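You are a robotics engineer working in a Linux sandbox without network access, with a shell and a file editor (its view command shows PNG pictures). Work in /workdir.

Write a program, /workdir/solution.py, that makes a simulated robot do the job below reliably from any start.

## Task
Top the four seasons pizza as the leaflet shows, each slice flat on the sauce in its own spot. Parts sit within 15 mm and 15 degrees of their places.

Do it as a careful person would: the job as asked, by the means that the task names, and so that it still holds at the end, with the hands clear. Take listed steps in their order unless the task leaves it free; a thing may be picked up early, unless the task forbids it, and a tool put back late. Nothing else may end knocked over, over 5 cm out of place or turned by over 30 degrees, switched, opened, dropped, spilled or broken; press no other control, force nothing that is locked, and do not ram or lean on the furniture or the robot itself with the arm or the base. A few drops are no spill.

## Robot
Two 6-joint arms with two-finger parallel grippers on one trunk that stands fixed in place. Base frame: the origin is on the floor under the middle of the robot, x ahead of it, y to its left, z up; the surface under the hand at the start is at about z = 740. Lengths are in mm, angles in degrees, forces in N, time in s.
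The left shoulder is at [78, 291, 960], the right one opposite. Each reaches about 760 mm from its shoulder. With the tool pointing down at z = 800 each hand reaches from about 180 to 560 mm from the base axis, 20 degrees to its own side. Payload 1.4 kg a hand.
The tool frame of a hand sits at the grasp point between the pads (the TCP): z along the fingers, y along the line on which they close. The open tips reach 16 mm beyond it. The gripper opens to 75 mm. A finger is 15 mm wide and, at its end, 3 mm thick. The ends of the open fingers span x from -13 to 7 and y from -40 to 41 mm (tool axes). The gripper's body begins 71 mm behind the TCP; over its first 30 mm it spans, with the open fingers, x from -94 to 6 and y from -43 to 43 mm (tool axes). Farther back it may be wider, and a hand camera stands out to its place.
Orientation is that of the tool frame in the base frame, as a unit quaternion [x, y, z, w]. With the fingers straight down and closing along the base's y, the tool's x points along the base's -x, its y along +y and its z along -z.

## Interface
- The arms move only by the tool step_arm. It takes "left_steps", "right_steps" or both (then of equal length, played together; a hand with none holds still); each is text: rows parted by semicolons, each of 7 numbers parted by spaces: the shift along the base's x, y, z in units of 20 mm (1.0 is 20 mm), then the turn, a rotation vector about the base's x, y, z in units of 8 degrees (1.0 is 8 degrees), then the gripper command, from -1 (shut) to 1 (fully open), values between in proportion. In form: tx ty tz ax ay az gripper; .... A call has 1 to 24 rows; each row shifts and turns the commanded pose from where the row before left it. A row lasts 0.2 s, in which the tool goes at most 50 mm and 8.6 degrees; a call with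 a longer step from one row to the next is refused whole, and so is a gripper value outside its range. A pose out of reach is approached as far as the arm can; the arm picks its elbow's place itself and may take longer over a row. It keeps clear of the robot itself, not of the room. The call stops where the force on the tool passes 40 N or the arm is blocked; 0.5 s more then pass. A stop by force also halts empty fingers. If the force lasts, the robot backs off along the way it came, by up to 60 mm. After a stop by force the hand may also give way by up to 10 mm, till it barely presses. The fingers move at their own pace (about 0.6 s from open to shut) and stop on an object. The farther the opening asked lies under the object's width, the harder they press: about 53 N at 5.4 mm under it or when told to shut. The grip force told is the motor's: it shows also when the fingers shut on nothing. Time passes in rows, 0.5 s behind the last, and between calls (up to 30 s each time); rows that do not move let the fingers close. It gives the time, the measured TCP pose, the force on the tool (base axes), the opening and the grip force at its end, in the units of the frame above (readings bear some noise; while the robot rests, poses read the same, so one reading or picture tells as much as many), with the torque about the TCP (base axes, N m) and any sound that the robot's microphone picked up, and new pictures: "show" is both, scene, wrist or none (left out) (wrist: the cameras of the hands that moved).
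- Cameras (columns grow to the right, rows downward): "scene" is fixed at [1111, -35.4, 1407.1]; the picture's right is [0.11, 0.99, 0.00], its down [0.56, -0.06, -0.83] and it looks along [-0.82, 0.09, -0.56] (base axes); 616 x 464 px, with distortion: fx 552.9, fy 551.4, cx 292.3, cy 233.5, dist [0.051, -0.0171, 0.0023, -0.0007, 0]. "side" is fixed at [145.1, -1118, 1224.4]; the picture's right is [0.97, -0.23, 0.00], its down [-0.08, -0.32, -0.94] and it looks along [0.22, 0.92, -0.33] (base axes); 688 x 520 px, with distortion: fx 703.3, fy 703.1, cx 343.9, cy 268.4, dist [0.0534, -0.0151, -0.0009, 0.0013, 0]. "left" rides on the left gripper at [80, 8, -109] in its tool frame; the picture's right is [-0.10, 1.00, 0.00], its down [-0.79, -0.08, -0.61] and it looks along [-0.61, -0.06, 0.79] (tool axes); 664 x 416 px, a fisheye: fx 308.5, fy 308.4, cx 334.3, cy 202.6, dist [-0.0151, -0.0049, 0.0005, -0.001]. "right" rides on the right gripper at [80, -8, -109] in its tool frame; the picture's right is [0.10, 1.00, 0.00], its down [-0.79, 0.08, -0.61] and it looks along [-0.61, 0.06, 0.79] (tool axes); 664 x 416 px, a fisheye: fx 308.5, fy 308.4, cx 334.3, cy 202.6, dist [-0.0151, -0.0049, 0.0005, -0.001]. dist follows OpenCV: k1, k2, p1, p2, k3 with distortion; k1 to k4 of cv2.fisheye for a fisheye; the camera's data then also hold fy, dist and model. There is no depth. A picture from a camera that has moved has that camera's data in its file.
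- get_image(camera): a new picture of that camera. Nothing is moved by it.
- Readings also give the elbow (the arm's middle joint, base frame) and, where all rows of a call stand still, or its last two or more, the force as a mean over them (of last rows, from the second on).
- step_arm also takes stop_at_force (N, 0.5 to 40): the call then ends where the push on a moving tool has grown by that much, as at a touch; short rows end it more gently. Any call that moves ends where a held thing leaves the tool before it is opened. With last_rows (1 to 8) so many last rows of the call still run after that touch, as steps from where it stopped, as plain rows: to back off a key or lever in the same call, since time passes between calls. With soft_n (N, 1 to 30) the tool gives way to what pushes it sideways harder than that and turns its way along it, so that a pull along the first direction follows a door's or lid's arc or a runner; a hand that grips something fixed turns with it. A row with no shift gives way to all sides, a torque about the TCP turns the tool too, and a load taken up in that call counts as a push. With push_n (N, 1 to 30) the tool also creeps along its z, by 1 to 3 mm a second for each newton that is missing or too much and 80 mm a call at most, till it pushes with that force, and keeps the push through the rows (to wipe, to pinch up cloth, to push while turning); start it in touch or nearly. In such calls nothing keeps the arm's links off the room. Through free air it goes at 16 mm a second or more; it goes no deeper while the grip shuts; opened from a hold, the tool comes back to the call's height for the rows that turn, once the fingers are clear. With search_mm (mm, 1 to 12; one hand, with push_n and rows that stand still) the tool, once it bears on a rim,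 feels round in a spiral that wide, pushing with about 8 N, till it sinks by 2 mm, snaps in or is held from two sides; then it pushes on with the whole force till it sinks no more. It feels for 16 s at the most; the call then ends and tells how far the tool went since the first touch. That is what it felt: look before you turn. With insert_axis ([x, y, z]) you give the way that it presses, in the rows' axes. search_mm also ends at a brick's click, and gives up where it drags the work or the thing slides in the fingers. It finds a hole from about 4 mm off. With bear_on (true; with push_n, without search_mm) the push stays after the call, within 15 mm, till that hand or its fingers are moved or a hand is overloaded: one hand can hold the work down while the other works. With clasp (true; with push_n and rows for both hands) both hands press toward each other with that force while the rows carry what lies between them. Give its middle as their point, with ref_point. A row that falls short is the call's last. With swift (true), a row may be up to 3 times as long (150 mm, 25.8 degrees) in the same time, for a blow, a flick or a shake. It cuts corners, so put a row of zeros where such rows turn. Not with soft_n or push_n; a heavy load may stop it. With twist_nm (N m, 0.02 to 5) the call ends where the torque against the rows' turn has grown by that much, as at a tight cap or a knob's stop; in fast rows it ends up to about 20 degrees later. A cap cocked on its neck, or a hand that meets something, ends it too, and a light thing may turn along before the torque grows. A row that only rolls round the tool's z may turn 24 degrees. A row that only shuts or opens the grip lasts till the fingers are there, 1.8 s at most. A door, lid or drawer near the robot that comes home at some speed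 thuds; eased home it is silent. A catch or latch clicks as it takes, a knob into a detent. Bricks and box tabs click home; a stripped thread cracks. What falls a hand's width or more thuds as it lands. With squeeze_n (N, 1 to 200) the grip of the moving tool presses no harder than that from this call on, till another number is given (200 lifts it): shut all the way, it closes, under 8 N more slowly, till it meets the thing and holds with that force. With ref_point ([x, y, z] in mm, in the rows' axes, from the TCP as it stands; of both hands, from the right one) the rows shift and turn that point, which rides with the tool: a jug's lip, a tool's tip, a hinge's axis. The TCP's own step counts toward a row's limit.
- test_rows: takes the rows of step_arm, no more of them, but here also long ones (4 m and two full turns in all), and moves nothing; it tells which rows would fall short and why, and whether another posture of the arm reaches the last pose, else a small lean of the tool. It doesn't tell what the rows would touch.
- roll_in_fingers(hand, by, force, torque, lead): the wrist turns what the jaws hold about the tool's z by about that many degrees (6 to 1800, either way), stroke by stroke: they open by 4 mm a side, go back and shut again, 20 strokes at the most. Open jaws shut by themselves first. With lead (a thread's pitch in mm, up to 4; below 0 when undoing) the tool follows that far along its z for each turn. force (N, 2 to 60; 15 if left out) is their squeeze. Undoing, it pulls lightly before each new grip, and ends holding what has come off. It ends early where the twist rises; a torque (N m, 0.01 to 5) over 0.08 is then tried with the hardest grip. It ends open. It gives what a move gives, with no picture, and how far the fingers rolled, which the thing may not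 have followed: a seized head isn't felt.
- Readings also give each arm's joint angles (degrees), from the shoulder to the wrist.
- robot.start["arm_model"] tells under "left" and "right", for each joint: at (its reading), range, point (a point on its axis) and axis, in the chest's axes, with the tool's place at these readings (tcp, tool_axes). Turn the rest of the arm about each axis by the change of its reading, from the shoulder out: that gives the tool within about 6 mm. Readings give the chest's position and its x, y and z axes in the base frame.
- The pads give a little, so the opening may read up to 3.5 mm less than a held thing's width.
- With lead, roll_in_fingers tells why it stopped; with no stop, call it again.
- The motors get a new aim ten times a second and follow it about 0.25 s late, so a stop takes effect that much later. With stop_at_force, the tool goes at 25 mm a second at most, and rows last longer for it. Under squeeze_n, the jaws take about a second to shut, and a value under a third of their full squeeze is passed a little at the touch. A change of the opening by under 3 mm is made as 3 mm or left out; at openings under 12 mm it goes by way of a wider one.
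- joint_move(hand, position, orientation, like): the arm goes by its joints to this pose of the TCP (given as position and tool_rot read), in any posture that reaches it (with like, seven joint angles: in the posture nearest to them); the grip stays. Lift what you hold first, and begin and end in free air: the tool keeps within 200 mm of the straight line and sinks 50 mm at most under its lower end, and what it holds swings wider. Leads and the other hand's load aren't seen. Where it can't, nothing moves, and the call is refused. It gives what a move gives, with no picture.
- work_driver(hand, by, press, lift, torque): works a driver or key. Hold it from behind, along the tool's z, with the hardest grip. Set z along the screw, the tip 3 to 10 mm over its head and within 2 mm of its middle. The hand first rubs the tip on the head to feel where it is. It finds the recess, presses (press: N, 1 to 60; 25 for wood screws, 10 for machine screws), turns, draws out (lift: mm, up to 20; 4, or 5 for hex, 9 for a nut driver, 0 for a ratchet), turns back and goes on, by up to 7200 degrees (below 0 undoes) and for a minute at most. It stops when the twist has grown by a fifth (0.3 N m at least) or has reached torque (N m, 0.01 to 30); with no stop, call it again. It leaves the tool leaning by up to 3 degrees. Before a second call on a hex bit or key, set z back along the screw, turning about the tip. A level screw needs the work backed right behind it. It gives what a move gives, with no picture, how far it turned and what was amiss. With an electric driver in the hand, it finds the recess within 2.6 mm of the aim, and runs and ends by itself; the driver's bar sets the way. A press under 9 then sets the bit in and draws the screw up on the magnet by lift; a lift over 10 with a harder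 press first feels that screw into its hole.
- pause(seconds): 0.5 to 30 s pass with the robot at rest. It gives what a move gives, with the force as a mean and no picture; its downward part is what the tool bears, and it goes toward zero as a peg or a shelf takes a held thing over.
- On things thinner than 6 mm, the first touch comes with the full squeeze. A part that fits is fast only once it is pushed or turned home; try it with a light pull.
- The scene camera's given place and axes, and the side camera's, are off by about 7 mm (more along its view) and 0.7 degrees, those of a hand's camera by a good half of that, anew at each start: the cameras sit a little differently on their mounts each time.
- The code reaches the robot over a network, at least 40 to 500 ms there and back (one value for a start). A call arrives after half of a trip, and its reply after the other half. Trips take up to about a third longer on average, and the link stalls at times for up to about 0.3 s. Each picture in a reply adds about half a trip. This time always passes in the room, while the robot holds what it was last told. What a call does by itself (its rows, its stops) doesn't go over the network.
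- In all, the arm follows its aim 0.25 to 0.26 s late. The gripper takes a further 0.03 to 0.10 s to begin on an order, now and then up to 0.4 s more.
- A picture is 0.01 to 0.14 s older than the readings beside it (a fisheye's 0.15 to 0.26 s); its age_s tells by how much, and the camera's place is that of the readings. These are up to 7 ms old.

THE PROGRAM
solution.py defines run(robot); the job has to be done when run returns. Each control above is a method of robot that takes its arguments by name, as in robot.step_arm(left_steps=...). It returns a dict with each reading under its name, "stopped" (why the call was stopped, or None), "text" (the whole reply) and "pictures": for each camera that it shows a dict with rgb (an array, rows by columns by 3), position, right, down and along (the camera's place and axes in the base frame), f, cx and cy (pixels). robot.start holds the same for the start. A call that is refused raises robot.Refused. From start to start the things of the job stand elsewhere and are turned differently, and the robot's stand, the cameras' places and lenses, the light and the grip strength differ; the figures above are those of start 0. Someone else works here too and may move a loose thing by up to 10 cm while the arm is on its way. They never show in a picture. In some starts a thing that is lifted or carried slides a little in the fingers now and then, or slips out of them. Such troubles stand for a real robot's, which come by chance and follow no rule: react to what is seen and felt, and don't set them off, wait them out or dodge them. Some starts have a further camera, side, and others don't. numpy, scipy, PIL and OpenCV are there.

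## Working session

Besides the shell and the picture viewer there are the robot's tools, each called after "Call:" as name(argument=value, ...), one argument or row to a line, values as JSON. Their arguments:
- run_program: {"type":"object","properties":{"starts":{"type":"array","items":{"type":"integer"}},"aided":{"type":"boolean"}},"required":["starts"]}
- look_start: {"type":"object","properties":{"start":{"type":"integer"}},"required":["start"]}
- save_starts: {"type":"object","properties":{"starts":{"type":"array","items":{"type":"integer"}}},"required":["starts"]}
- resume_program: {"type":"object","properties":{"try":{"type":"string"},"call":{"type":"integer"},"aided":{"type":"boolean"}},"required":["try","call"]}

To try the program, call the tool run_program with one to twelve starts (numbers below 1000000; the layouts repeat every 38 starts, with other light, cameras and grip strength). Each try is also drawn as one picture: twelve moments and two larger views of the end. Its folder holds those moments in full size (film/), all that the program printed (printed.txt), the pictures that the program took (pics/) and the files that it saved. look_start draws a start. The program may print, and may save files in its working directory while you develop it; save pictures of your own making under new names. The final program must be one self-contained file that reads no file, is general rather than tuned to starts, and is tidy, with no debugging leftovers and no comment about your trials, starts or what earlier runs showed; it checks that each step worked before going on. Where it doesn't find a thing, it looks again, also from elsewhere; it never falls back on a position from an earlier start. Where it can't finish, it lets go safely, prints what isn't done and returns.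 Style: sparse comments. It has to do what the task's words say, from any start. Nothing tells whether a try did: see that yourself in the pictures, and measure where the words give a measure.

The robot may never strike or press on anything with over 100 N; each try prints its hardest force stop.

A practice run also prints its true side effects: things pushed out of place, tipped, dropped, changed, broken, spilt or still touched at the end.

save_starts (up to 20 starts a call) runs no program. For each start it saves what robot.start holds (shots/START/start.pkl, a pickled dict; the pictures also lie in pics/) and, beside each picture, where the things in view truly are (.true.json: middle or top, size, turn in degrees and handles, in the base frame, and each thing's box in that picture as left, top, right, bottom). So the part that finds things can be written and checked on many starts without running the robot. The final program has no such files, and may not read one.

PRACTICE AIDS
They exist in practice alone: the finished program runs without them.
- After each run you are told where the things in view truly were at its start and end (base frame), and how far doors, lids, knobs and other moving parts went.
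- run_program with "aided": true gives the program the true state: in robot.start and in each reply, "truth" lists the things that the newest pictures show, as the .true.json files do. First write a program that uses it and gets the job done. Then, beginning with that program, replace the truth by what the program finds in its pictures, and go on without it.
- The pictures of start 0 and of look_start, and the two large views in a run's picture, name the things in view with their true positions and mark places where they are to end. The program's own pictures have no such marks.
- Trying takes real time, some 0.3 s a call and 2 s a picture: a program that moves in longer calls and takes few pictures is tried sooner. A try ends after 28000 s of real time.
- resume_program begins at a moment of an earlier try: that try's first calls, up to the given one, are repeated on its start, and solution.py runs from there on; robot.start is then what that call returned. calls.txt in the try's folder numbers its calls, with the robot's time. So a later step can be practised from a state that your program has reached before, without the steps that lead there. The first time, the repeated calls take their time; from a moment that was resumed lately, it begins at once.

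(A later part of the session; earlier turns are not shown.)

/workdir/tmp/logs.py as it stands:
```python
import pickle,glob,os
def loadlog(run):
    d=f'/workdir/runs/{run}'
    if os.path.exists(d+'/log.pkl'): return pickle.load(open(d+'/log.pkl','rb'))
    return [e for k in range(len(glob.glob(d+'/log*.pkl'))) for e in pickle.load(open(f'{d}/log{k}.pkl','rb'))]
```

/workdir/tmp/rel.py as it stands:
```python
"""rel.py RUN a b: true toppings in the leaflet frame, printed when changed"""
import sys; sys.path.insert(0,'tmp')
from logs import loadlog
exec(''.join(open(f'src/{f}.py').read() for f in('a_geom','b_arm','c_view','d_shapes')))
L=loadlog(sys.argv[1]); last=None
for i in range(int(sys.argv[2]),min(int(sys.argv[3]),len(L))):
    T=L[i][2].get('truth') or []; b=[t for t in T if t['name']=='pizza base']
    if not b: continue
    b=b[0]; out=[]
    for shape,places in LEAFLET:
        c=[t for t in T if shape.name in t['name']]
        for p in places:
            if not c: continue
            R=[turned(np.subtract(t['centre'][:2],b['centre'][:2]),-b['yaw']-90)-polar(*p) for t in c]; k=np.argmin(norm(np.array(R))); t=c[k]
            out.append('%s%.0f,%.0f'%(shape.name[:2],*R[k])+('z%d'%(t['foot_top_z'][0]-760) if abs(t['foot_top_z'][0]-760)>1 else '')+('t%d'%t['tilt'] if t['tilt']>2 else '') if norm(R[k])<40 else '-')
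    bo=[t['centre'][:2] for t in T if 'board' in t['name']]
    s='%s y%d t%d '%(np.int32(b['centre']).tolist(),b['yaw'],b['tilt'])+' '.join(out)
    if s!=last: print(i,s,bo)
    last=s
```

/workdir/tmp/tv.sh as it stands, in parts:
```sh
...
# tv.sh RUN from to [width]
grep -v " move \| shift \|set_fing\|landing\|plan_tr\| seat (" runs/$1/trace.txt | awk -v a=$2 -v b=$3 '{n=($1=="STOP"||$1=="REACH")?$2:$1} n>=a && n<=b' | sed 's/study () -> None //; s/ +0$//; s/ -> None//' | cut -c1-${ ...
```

```bash
cd /workdir; for r in "190 201" "267 281" "319 331"; do set -- $r; grep -v "set_fing\|search" runs/024_start37/trace.txt | awk -v a=$1 -v b=$2 '{n=($1=="STOP"||$1=="REACH")?$2:$1} n>=a && n<=b' | sed 's/study () -> None //; s/ +0$//; s/ -> None//' | grep -v "shift\|plan_tr" | cut -c1-230; python3 tmp/rel.py 024_start37 $1 $2 | cut -c1-140; echo; done
```

```text
190 294s landing (L spot[32, -34]) -> [385.5,30.3,764.3,-47.2,14.0] 
190 297s move ([385.5,30.3,792.0,-47.2,14.0] [385.5,30.3,780.3,-47.2,14.0]) -> True [0.0,-0.6,2.5] F1.7 +1
193 298s L bas(-2,-1,0,-0) moz(-2,-2,1) tom(-2,-2,1) tom(-1,-2,1) Hmus(-0,-5,-2,-1)
193 298s landing (L spot[32, -34]) -> [382.0,34.7,767.5,-46.9,14.0] 
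193 300s move ([382.0,34.7,783.5,-46.9,14.0]) -> True [1.2,-0.2,1.6] F1.9 +1
194 301s move ([382.0,34.7,783.5,-46.9,14.0]) -> True [-0.1,-0.1,0.3] F2.0 +1
195 302s move ([382.0,34.7,767.5,-46.9,14.0]) -> True [1.6,-0.7,1.7] F2.5 +1
196 303s move ([382.0,34.7,767.5,-46.9,14.0]) -> True [0.4,-0.1,0.0] F1.7 +1
198 306s move ([382.0,34.7,792.0,-46.9,14.0]) -> True [0.1,-0.2,0.5] +1
201 307s L bas(-2,-1,0,-0) moz(-1,-2,1) tom(-2,-2,1) tom(-2,-2,1) tom(-1,-2,1) mus(-1,-2,0,0)
190 307s place (L spot[32, -34])  +11
201 310s move ([456.4,301.7,792.0,-49.6,14.0] [456.4,301.7,777.0,-49.6,14.0]) -> True [0.6,2.5,0.6] +1
201 319s pick (mush[459, 298, 755] spot[35, -75]) -> L  +8
190 [354, 59, 761] y-87 t0 mo-1,-1 to-4,-0 to-5,3 to-2,-0 mu2,4z14 - - - - - - - - - [[358.0, 60.0]]
191 [354, 59, 761] y-87 t0 mo-1,-1 to-4,-0 to-5,3 to-2,-0 mu3,4z14 - mu-39,7z14 - - - - - - - [[358.0, 60.0]]
193 [354, 59, 761] y-87 t0 mo-1,-1 to-4,-0 to-5,3 to-2,-0 mu-2,8z17 - - - - - - - - - [[358.0, 60.0]]
194 [354, 59, 761] y-87 t0 mo-1,-1 to-4,-0 to-5,3 to-2,-0 mu-1,8z19 - - - - - - - - - [[358.0, 60.0]]
195 [354, 59, 761] y-87 t0 mo-2,-1 to-4,-0 to-5,3 to-2,-0 mu-2,9z2 - - - - - - - - - [[358.0, 60.0]]
196 [354, 59, 761] y-87 t0 mo-2,-1 to-4,-0 to-5,3 to-2,-0 mu-2,8z4 - - - - - - - - - [[358.0, 60.0]]
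197 [354, 59, 761] y-87 t0 mo-2,-1 to-4,-0 to-5,3 to-2,-0 mu-2,8 - - - - - - - - - [[358.0, 60.0]]

267 396s landing (R spot[-34, -34]) -> [318.7,22.2,764.0,50.2,14.0] 
267 400s move ([318.7,22.2,792.0,50.2,14.0] [318.7,22.2,780.0,50.2,14.0]) -> True [-0.4,0.2,1.3] F1.8 +1
270 401s R boa(-2,-1,-1) bas(-2,-1,0,-0) moz(-1,-1,1) tom(-1,-2,1) mus(-2,-2,1,-0) mus(-2,-2,1,-0) Hcou(3,5,-6)
270 401s landing (R spot[-34, -34]) -> [314.9,16.3,767.4,50.2,14.0] 
270 403s move ([314.9,16.3,783.4,50.2,14.0]) -> True [-1.0,-1.7,0.3] F1.7 +1
271 404s move ([314.9,16.3,783.4,50.2,14.0]) -> True [0.5,1.4,-0.0] F1.9 +1
272 405s move ([314.9,16.3,767.4,50.2,14.0]) -> True [1.3,1.1,1.7] F1.2 +1
273 406s move ([314.9,16.3,767.4,50.2,14.0]) -> True [-0.7,-0.0,-0.3] F1.5 +1
275 408s move ([314.9,16.3,792.0,50.2,14.0]) -> True [-0.1,-0.2,0.5] +1
278 410s R boa(-2,-1,-1) bas(-2,-1,0,-0) moz(-1,-1,1) tom(-1,-2,1) mus(-2,-2,1,-0) mus(-2,-2,1,-0) cou(-1,-1,-0)
267 410s place (R spot[-34, -34])  +11
278 413s move ([420.0,-300.0,860.0,0.0,8.0]) -> True [0.7,-0.2,1.9] +1
281 414s R boa oli(-2,-2,1) oli(-2,-1,0) mus(-2,-2,1,-0) mus(-2,-2,1,-0) cou(-2,-1,-0)
281 417s move ([410.6,-300.1,792.0,-0.0,14.0] [410.6,-300.1,777.0,-0.0,14.0]) -> True [-0.6,-0.7,-0.5] +1
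281 425s pick (cour[411, -300, 755] spot[-37, -75]) -> R  +8
267 [354, 59, 761] y-87 t0 mo-2,-1 to-4,-0 to-6,2 to-2,-0 mu-2,8 mu-1,3 mu-1,5 co-0,0z16 - - - - - - [[358.0, 60.0]]
270 [354, 59, 761] y-87 t0 mo-2,-1 to-4,-0 to-6,2 to-2,-0 mu-2,8 mu-1,3 mu-1,5 co-4,-3z20 co-1,38z20 co37,-0z20 - - - - [[358.0, 60.0]]
271 [354, 59, 761] y-87 t0 mo-2,-1 to-4,-0 to-6,2 to-2,-0 mu-2,8 mu-1,3 mu-1,5 co-7,-6z20 co-4,35z20 co35,-3z20 - - - - [[358.0, 60.0]]
272 [354, 59, 761] y-87 t0 mo-2,-1 to-4,-0 to-6,2 to-2,-0 mu-2,8 mu-1,3 mu-1,5 co-7,-6z2 co-4,35z2 co35,-3z2 - - - - [[358.0, 60.0]]
273 [354, 59, 761] y-87 t0 mo-2,-1 to-4,-0 to-6,2 to-2,-0 mu-2,8 mu-1,3 mu-1,5 co-5,-4z4 co-2,37z4 co36,-1z4 - - - - [[358.0, 60.0]]
274 [354, 59, 761] y-87 t0 mo-2,-1 to-4,-0 to-6,2 to-2,-0 mu-2,8 mu-1,3 mu-1,5 co-5,-4 co-2,37 co36,-1 - - - - [[358.0, 60.0]]

319 462s landing (R spot[-75, -37]) -> [276.8,22.9,763.4,29.5,14.0] 
319 466s move ([276.8,22.9,792.0,29.5,14.0] [276.8,22.9,779.4,29.5,14.0]) -> True [-0.5,4.9,4.3] F0.0 +1
323 468s R boa(-2,-1,-1) bas(-2,-1,0,-0) moz(-1,-2,1) tom(-1,-2,1) mus(-2,-2,1,0) cou(-2,-1,1) Hcou(4,2,-4)
323 468s landing (R spot[-75, -37]) -> [271.0,19.2,767.1,29.5,14.0] 
323 470s move ([271.0,19.2,783.1,29.5,14.0]) -> True [-0.9,-1.1,1.0] F0.6 +1
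324 470s move ([271.0,19.2,783.1,29.5,14.0]) -> True [0.1,0.8,0.9] F0.9 +1
325 472s move ([271.0,19.2,767.1,29.5,14.0]) -> True [0.3,1.7,1.9] F0.2 +1
326 473s move ([271.0,19.2,767.1,29.5,14.0]) -> True [0.5,-0.6,1.4] F0.7 +1
328 476s move ([271.0,19.2,792.0,29.5,14.0]) -> True [-0.7,-0.8,-0.6] +1
331 477s R boa(-2,-1,-1) bas(-2,-1,0,-0) moz(-1,-2,1) tom(-1,-2,1) tom(-1,-2,1) mus(-2,-2,1,0) cou(-1,-1,0) cou(-2,-1,0) cou(-0,-1,-0)
319 477s place (R spot[-75, -37])  +12
331 480s move ([380.0,-223.7,792.0,11.0,14.0] [380.0,-223.7,777.0,11.0,14.0]) -> True [-0.2,-1.3,0.7] +1
331 494s pick (oliv[380, -224, 756] spot[-35, 35]) -> R  +14
319 [354, 59, 761] y-87 t0 mo-2,-1 to-4,-0 to-6,2 to-2,-0 mu-2,8 mu-1,3 mu-1,5 co-5,-4 co0,-4 co-3,1z12 - - - - [[358.0, 60.0]]
323 [354, 59, 761] y-87 t0 mo-2,-1 to-4,-0 to-6,2 to-2,-0 mu-2,8 mu-1,3 mu-1,5 co-5,-4 co0,-4 co-7,3z19 - - - - [[358.0, 60.0]]
324 [354, 59, 761] y-87 t0 mo-2,-1 to-4,-0 to-6,2 to-2,-0 mu-2,8 mu-1,3 mu-1,5 co-5,-4 co0,-4 co-9,1z19 - - - - [[358.0, 60.0]]
325 [354, 59, 761] y-87 t0 mo-2,-1 to-4,-0 to-6,2 to-2,-0 mu-2,8 mu-1,3 mu-1,5 co-5,-4 co0,-4 co-9,1t3 - - - - [[358.0, 60.0]]
326 [354, 59, 761] y-87 t0 mo-2,-1 to-4,-0 to-6,2 to-2,-0 mu-2,8 mu-1,3 mu-1,5 co-5,-4 co0,-4 co-9,2z2t3 - - - - [[358.0, 60.0]]
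327 [354, 59, 761] y-87 t0 mo-2,-1 to-4,-0 to-6,2 to-2,-0 mu-2,8 mu-1,3 mu-1,5 co-5,-4 co0,-4 co-9,3 - - - - [[358.0, 60.0]]
```

```bash
cd /workdir; ls; ls src runs | head -80; wc -l src/*; cat build.sh
```

```text
__pycache__
build.sh
pics
runs
shots
solution.py
src
src_016
src_019
src_023
start0
tmp
runs:
002_start1
004_start0
005_start0
006_start0
006_start14
006_start5
007_start0
008_start0
009_start0
010_start0
011_start0
012_start0
012_start1
012_start2
013_start0
013_start3
014_start0
015_start0
015_start4
016_start0
016_start4
017_start0
017_start4
018_start0
018_start5
019_start0
019_start4
020_start0
020_start5
021_start0
021_start5
022_start7
022_start9
023_start11
023_start37
024_start30
024_start37

src:
a_geom.py
b_arm.py
c_view.py
d_shapes.py
e_world.py
f_hand.py
g_job.py
z_dev.py
   89 src/a_geom.py
   82 src/b_arm.py
  185 src/c_view.py
  373 src/d_shapes.py
  270 src/e_world.py
  266 src/f_hand.py
  431 src/g_job.py
   74 src/z_dev.py
 1770 total
#!/bin/sh
# ./build.sh [dev]
cd /workdir; cat src/a_geom.py src/b_arm.py src/c_view.py src/d_shapes.py src/e_world.py src/f_hand.py src/g_job.py > solution.py
[ -n "$1" ] && cat src/z_dev.py >> solution.py
[ -n "$2" ] && cat "$2" >> solution.py
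python3 -m py_compile solution.py && wc -l solution.py
```

```bash
cd /workdir; cat src/g_job.py
```

```text
TURNS = np.arange(-180, 180, 10.0)
PITCHES = (14, 20, 26, 31, 36, 40, 43, 46)
# Pitches to pick and to place at. Next to the trunk only an upright hand has room.
TRANSFERS = [(pitch, pitch) for pitch in PITCHES] + [(0, 0), (0, 14), (0, 26), (-12, 14)]
MARGINS = [(9, 0), (6, 10), (4, 30), (2, 70)]  # to the joints' limits, and the cost of each


def crowding(gap, wanted):
    return np.maximum(wanted - gap, 0) ** 2


class Grip:
    """A slice between the pads, with the hand turned by `turn` against it."""

    def __init__(self, shape, turn):
        outline = turned(shape.footprint, -turn)
        across = outline[:, 1]
        along = sum(outline[abs(across - end) < 0.5, 0].mean() for end in (across.min(), across.max()))
        self.turn, self.width = turn, np.ptp(across)
        self.middle = turned(np.array([along, across.min() + across.max()]) / 2, turn)

    def fingers(self, play):
        """Points of the fingertips in the slice's frame, opened by `play` a side."""
        points = [[x, side * (self.width / 2 + y)] for x in (-10, -4, 3, 10)
                  for y in (0, play + 3.5) for side in (1, -1)]
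        return self.middle + turned(points, self.turn)

    def stance(self, xy, yaw, z, pitch):
        return np.r_[xy + turned(self.middle, yaw), z, yaw + self.turn, pitch]


class Spot:
    """A place of the leaflet, which goes with the base."""

    def __init__(self, world, shape, offset):
        self.world, self.shape, self.offset = world, shape, offset

    @property
    def yaw(self):
        return self.world.base.yaw + LEAFLET_UP

    @property
    def xy(self):
        return self.world.base.xy + turned(self.offset, self.yaw)

    def holds(self, thing):
        flat = thing.floor < self.world.base.pose[0][2] + 3 and thing.pose[1][2, 2] > np.cos(np.radians(7))
        upright = thing.shape is not MUSHROOM or abs(wrap(thing.yaw - self.yaw)) < 9
        return thing.shape is self.shape and norm(thing.xy - self.xy) < 10.5 and flat and upright

    def blocked_by(self, thing):
        return thing.distance(self.xy) < self.shape.radius - 8

    def filled(self):
        return self.world.base is not None and any(map(self.holds, self.world.things))


class Job:
    def __init__(self, robot):
        self.world = World()
        self.hands = [Hand(robot, side, self.world) for side in ("left", "right")]
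        self.spots = [Spot(self.world, shape, polar(*place)) for shape, places in LEAFLET for place in places]
        self.busy = list(self.hands)
        self.slippery = []  # bearings on the base at which the crust slipped

    def use(self, hand):
        """Parks the other hand out of the way."""
        for other in self.busy:
            if other is not hand:
                other.travel(np.array([300, 420 * other.outward, 900, 0, 0]))
        self.busy = [hand]
        return hand

    def nearest_hands(self, xy):
        return sorted(self.hands, key=lambda hand: norm(xy - hand.arm.foot[:2]) - 60 * (hand in self.busy))

    def open_spots(self):
        return [spot for spot in self.spots if not spot.filled()]

    def spot_for(self, thing):
        """The first open spot of a slice's kind on which no other lies."""
        others = [other for other in self.spare(self.world.toppings()) if other is not thing]
        free = [spot for spot in self.open_spots()
                if spot.shape is thing.shape and not any(map(spot.blocked_by, others))]
        return min(free, key=lambda spot: not spot.blocked_by(thing), default=None)

    def spare(self, things):
        return [thing for thing in things if not any(spot.holds(thing) for spot in self.spots)]

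    def look_from(self, hand, *stance):
        stance = np.array(stance, float)
        if not hand.reaches(stance):
            return False
        hand.opening = 75
        self.use(hand).travel(stance)
        hand.look()
        return True

    def search(self, hands, found):
        """Looks over the table, ever more closely, till `found` says so."""
        rounds = [[(420, 300, 860, 8), (520, 330, 850, 20), (280, 260, 870, 0)],
                  [(300, 450, 850, 0), (450, 450, 840, 14), (450, 130, 850, 14), (280, 80, 850, 0)],
                  [(x, y, 830, 14 + (x > 400) * 10) for y in (440, 300, 160, 20) for x in (310, 400, 490)]]
        for places in rounds:
            for hand in hands:
                for x, y, z, pitch in places:
                    if found():
                        return True
                    y *= hand.outward
                    self.look_from(hand, x, y, z, hand.heading(np.array([x, y])) / 2, pitch)
        return bool(found())

    def look_at_base(self, hand, xy, slant=0):
        """A picture of the whole base from above."""
        yaw = hand.heading(xy) + slant
        return any(self.look_from(hand, *xy - polar(back, yaw), z, yaw, pitch) for back, z, pitch
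                   in ((55, 865, 10), (70, 855, 14), (90, 850, 20), (110, 845, 26), (140, 845, 32)))

    def find_base(self, near=None):
        """Takes the base's pose afresh, from close by."""
        world = self.world
        for slant in (0, 0, 30, -30):
            if near is None:
                if not self.search(self.hands, lambda: world.base):
                    return False
                near = world.base.xy
            world.forget_base()
            for hand in self.nearest_hands(near):
                if not world.base:
                    self.look_at_base(hand, near, slant)
            if world.base and norm(world.base.xy - near) < 45:
                return True
            near = world.base.xy if world.base else None
        return world.base is not None

    def find_board(self):
        """Looks with the idle hand too, then all round the base for as long as that hides the board."""
        middle, hands = self.world.base.xy, sorted(self.hands, key=lambda hand: hand in self.busy)
        self.look_at_base(hands[0], middle)
        for hand, side in itertools.product(hands, (0, -90, 90, 180)):
            if not self.world.all_of(BOARD):
                self.look_at_base(hand, middle + polar(70, side))

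    def seat(self):
        """Where the base is to lie: the middle of its board, as nearly as the reach to open spots allows."""
        middle = (self.world.all_of(BOARD) or [self.world.base])[0].xy
        places = middle + square(120, 3).reshape(-1, 2)
        reach = [norm(places + spot.offset - self.hands[spot.shape not in (TOMATO, MUSHROOM)].arm.foot[:2])
                 for spot in self.open_spots()]
        return places[(norm(places - middle) + 10 * (np.max(reach, axis=0, initial=625) - 625)).argmin()]

    def plan_stroke(self, seat):
        """The best way to slide the base by its crust: a hand and its stances.

        Drawn sideways by the crust, the base turns about a point beyond its middle.
        """
        base, pivot = self.world.base, 80
        to_turn = wrap(-LEAFLET_UP - base.yaw)
        side, turn, pull = np.mgrid[0:360:10, -50:51:2.5, -50:101:4].reshape(3, -1)

        def middle(part, i=slice(None)):
            half = side[i] + part * turn[i] / 2
            swing = 2 * pivot * np.sin(np.radians(part * turn[i] / 2))
            return base.xy + polar(part * pull[i], half) + polar(swing, half + 90)

        off = norm(middle(1) - seat)
        cost = abs(to_turn - turn) + 0.6 * off + 3 * np.maximum(off - 40, 0) + 0.05 * np.maximum(-pull, 0)
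        cost += sum(20 * (abs(wrap(side - base.yaw - slipped)) < 25) for slipped in self.slippery)
        best = [np.flatnonzero(side == one)[np.argsort(cost[side == one])[[0, 30, 120]]] for one in np.unique(side)]
        plans = []
        for i in np.ravel(best):
            parts = np.linspace(0, 1, 4)
            path = middle(parts, i) + polar(115, side[i] + parts * turn[i])
            z = placed(base.pose, lifted(polar(105, side[i] - base.yaw), 0))[2] + 1.5
            inner = base.xy + polar(96, side[i] + np.array([-5, 0, 5]))
            if self.world.room(inner, z, base).min() < 4 or path[:, 0].max() > seat[0] + 140:
                continue
            for hand in self.hands:
                yaws = side[i] + parts * turn[i] + 90
                yaws += 180 * (abs(wrap(yaws.mean() - hand.heading(path.mean(0)))) > 90)
                plans += [(cost[i] + 0.5 * pitch + 2 * (hand not in self.busy), hand,
                           np.c_[lifted(path, z), yaws, [pitch] * 4]) for pitch in PITCHES[:5]]
        for _, hand, stances in sorted(plans, key=lambda plan: plan[0]):
            if all(map(hand.reaches, stances[[0, 3, 1]])):
                return hand, stances
        return None

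    def stroke(self, hand, stances):
        """Pinches the crust and slides the base. Gives where its middle should now be."""
        base = self.world.base
        before = base.pose[0]
        hand.opening = 38
        self.use(hand).travel(at_height(stances[0], stances[0, 2] + 22))
        hand.open(38)
        hand.look()
        if base not in self.world.things or norm(base.pose[0] - before) > 12:
            return base.xy
        stances = stances + np.r_[base.pose[0] - before - 6 * UP, 0, 0]  # bearing lightly on the sauce
        end, held = base.xy, False
        if (hand.shift(at_height(stances[0], stances[0, 2] + 10), 2) < 5
                and hand.move(stances[0], pace=15, again=True) and 9 < hand.shut() < 25):
            held = hand.move(*stances[1:], pace=20) and hand.tow()
            end = hand.stance[:2] + turned(base.xy - stances[0, :2], hand.stance[3] - stances[0, 3])
        if not held:
            self.slippery.append(bearing(stances[0, :2] - base.xy) - base.yaw)
        hand.open(32)
        hand.rise()
        return end

    def seated(self, shift, turn):
        base = self.world.base
        return base and norm(base.xy - self.seat()) < shift and abs(wrap(base.yaw + LEAFLET_UP)) < turn

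    def seat_base(self):
        """Slides and turns the base till it lies on its board the way up that the leaflet shows."""
        for _ in range(14):
            plan = self.world.base and not self.seated(9, 5) and self.plan_stroke(self.seat())
            if not plan:
                return
            self.find_base(self.stroke(*plan))

    def pick_costs(self, thing, grips):
        points = thing.xy + turned([grip.fingers(4) for grip in grips], thing.yaw)
        room = self.world.room(points, thing.floor + 3, thing).min(-1)
        widths = np.array([grip.width for grip in grips])
        cost = crowding(room, 5) + 1000 * (widths > widths.min() + 1.8)
        if thing not in self.world.toppings():
            rims = [thing.room_to_rims(points, view, pose[0]).min(-1) for view, pose in thing.sightings]
            cost += np.mean(crowding(np.array(rims), 5), axis=0) if rims else 0
        cost += (30 * polar(1, TURNS + thing.yaw + 90) @ thing.pose[1][:2, 2]) ** 2
        for yaw in thing.failed_yaws:
            cost += 40 * (abs(wrap(2 * (TURNS + thing.yaw - yaw))) < 50)
        return cost

    def place_costs(self, spot, grips, without=None):
        """For each grip: how crowded the best place round the spot is, and that place."""
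        shifts = square(7, 1).reshape(-1, 2)
        places = spot.xy + shifts[norm(shifts) < 7.1]
        outline = places[:, None] + turned(spot.shape.footprint, spot.yaw)
        cost = 2 * crowding(self.world.room(outline, SAUCE + 3, without).min(-1), 6)
        cost += 0.25 * norm(places - spot.xy) ** 2
        for other in self.spots:
            if other is not spot and norm(other.xy - spot.xy) < 65 and not other.filled():
                cost += 0.5 * crowding(other.shape.distance(turned(outline - other.xy, -other.yaw)).min(-1), 8)
        best = np.argsort(cost)[:40]
        fingers = places[best, None] + turned([grip.fingers(2) for grip in grips], spot.yaw)[:, None]
        cost = cost[best] + crowding(self.world.room(fingers, SAUCE + 3, without).min(-1), 4)
        return cost.min(1), places[best[cost.argmin(1)]]

    def plan_transfer(self, thing, spot, hands):
        """The hand, pitch and grip that best take a slice to a spot."""
        grips = [Grip(thing.shape, turn) for turn in TURNS]
        picking, placing = self.pick_costs(thing, grips), self.place_costs(spot, grips, thing)[0]
        twist = abs(wrap(TURNS[:, None] - TURNS)) * (thing.shape is MUSHROOM)
        plans = []
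        for hand in hands:
            strain = [(wrap(TURNS + at.yaw - hand.heading(at.xy)) / 40) ** 2 for at in (thing, spot)]
            if norm(hand.stance[:2] - thing.xy) < 25:
                strain[0] += 5 * (abs(wrap(TURNS + thing.yaw - hand.stance[3])) > 6)
            cost = (picking + strain[0])[:, None] + placing + strain[1] + np.where(twist > 0, 300 + 5 * twist, 0)
            pairs = np.argwhere((cost < 1000) & (strain[0] < 12)[:, None] & (strain[1] < 7))
            for (first, last), (margin, risk) in itertools.product(TRANSFERS, MARGINS):
                risk += 0.6 * abs(first - 14) + 3 * max(first - 40, 0) + last - first
                plans += [(cost[i, j] + risk, hand, first, last, margin, i, j) for i, j in pairs]

        @functools.cache
        def reaches(hand, pitch, margin, i, at):
            z = thing.floor if at is thing else SAUCE
            return hand.reaches(grips[i].stance(at.xy, at.yaw, z + 3, pitch), margin)

        for _, hand, first, last, margin, i, j in sorted(plans, key=lambda plan: plan[0]):
            if reaches(hand, first, margin, i, thing) and reaches(hand, last, margin, j, spot):
                return hand, first, grips[i]
        return None

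    def hover(self, thing, spot):
        """Brings a hand over a slice and looks at it. Gives the hand, pitch and grip, or None."""
        hands, hand = self.nearest_hands(thing.xy), None
        for count in range(4):
            plan = self.plan_transfer(thing, spot, hands)
            if not plan:
                break
            _, pitch, grip = plan
            stance = grip.stance(thing.xy, thing.yaw, max(thing.pose[0][2] + 18, SAUCE + 16), pitch)
            if hand and thing.seen_in(hand.view) and (count > 2 or norm(hand.unwound(stance) - hand.stance) < 18):
                return plan
            hand = self.use(plan[0])
            hands, hand.opening = [hand], grip.width + 9
            hand.travel(stance)
            hand.look()
            if thing not in self.world.things or not self.world.base:
                return None
        thing.failed_yaws.append(hand.stance[3] if hand else 0)
        return None

    def pick(self, thing, spot):
        """Takes up a slice. Gives the hand that holds it, or None."""
        plan = self.hover(thing, spot)
        if not plan:
            return None
        hand, pitch, grip = plan
        stance = grip.stance(thing.xy, thing.yaw, thing.floor + 2.5, pitch)
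        hand.open(grip.width + 9)
        thing.failed_yaws.append(stance[3])
        if (hand.shift(at_height(stance, thing.pose[0][2] + 4), 2) < 4 and hand.shift(stance) < 3
                and hand.pinch(grip.width)):
            t, R = joined(inverted(hand.pose()), thing.pose)
            t[1] = turned(-grip.middle, -grip.turn)[1]
            if hand.rise() and hand.holds():
                hand.held, hand.hold, hand.origin = thing, (t, R), stance
                self.world.forget(thing)
                return hand
        hand.open(grip.width + 9)
        hand.rise()
        hand.look()
        return None

    def landing(self, hand, spot):
        """The stance that stands the held slice in its spot, or None if there is no way."""
        base, shape, level = self.world.base, hand.held.shape, hand.origin[4]
        in_hand = -bearing((attitude(0, level) @ hand.hold[1])[:, 0])
        twists = np.array([0, -4, 4, -8, 8]) if shape is MUSHROOM else TURNS
        turns = twists + (in_hand if shape is MUSHROOM else hand.stance[3] - spot.yaw)
        costs, places = self.place_costs(spot, [Grip(shape, turn) for turn in turns])
        costs += (wrap(spot.yaw + turns - hand.heading(spot.xy)) / 40) ** 2
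        if shape is MUSHROOM:
            costs += 3 * twists ** 2
        elif norm(hand.stance[:2] - spot.xy) < 25:
            costs += 5 * (twists != 0)
        pitches = [level] + [pitch for pitch in PITCHES if 0 < pitch - level <= 26]
        plans = [(cost + risk + 3 * (pitch - level) + 5 * (pitch != hand.stance[4]), i, pitch, margin - 1)
                 for i, cost in enumerate(costs) for pitch in pitches for margin, risk in MARGINS]
        for _, i, pitch, margin in sorted(plans):
            stance = np.r_[0, 0, 0, spot.yaw + turns[i], pitch]
            pose = joined(tool_pose(stance), hand.hold)
            lowest = placed(pose, lifted(shape.footprint, -shape.height))[:, 2].min()
            sauce = placed(base.pose, lifted(turned(places[i] - base.xy, -base.yaw), 0))[2]
            height = np.clip(-lowest - SINK / 2, 1, 6 + (pitch - level) / 4)
            stance[:3] = *places[i] - placed(pose, -shape.height * UP)[:2], sauce + height
            if hand.reaches(stance, margin):
                return hand.unwound(stance)
        return None

    def let_go(self, hand):
        thing, hand.held = hand.held, None
        thing.pose = joined(hand.pose(), hand.hold)
        hand.open(hand.width + 6.5)
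        hand.rise(pace=15)
        return thing

    def place(self, hand, spot):
        """Carries the held slice to a spot and lets it go there, else puts it back."""
        world, shape = self.world, hand.held.shape
        looked = False
        for _ in range(5):
            stance = self.landing(hand, spot) if world.base and hand.holds() else None
            if stance is None:
                break
            above = at_height(stance, stance[2] + 16)
            if not looked or norm(above - hand.stance) > 8:
                looked = hand.travel(above) and hand.holds()
                if looked:
                    hand.look()
                    spot = world.base and self.spot_for(hand.held)
                    if not spot:
                        break
                continue
            aside = norm(step_between(hand.pose(), tool_pose(above))[:2])
            looked = (aside < 1.2 or hand.shift(above, 1.2) < 4) and hand.holds() and hand.shift(stance) < 6
            if looked:
                thing = self.let_go(hand)
                foot, top = placed(thing.pose, -shape.height * UP), world.base.pose[0][2] - SINK + shape.height
                world.lay(shape, (lifted(foot[:2], top), spin(UP * np.radians(thing.yaw))))
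                hand.look()
                return
        if hand.holds():
            hand.travel(at_height(hand.origin, hand.origin[2] + 16))
            hand.shift(at_height(hand.origin, hand.origin[2] + 1))
        self.let_go(hand)
        hand.opening = 75
        hand.move(at_height(hand.stance, 835))
        hand.look()

    def next_slice(self):
        """The slice to move next: one that lies in the way of the leaflet's next step, else one for it."""
        world, shape = self.world, self.open_spots()[0].shape
        spots = [spot for spot in self.open_spots() if spot.shape is shape]
        strays = [thing for thing in self.spare(world.toppings())
                  if thing.shape is shape or any(spot.blocked_by(thing) for spot in spots)]
        for thing in sorted(strays, key=lambda thing: -thing.floor):
            if self.spot_for(thing):
                return thing
        hands = self.hands if shape in (TOMATO, MUSHROOM) else self.hands[::-1]
        self.search(hands, lambda: not world.base or self.spare(world.all_of(shape)))
        return min(self.spare(world.all_of(shape)) if world.base else [], default=None,
                   key=lambda thing: norm(thing.xy - spots[0].xy) + 300 * len(thing.failed_yaws))

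    def work(self):
        world = self.world
        for _ in range(36):
            if not world.base:
                for board in world.all_of(BOARD):
                    world.forget(board)
                if not self.find_base():
                    return
                self.find_board()
                self.seat_base()
            elif self.open_spots():
                thing = self.next_slice()
                spot = thing and self.spot_for(thing)
                hand = spot and self.pick(thing, spot)
                if hand:
                    self.place(hand, spot)
                elif world.base and not spot:
                    return
            else:
                self.look_at_base(self.nearest_hands(world.base.xy)[0], world.base.xy)
                if not self.seated(12, 8):
                    self.seat_base()
                if not self.open_spots():
                    return


def run(robot):
    job = Job(robot)
    job.work()
    job.use(None)
    missing = [BASE.name] * (not job.seated(14, 14)) + [spot.shape.name for spot in job.open_spots()]
    print("Not done: " + ", ".join(missing) if missing else "The pizza is topped.")
```

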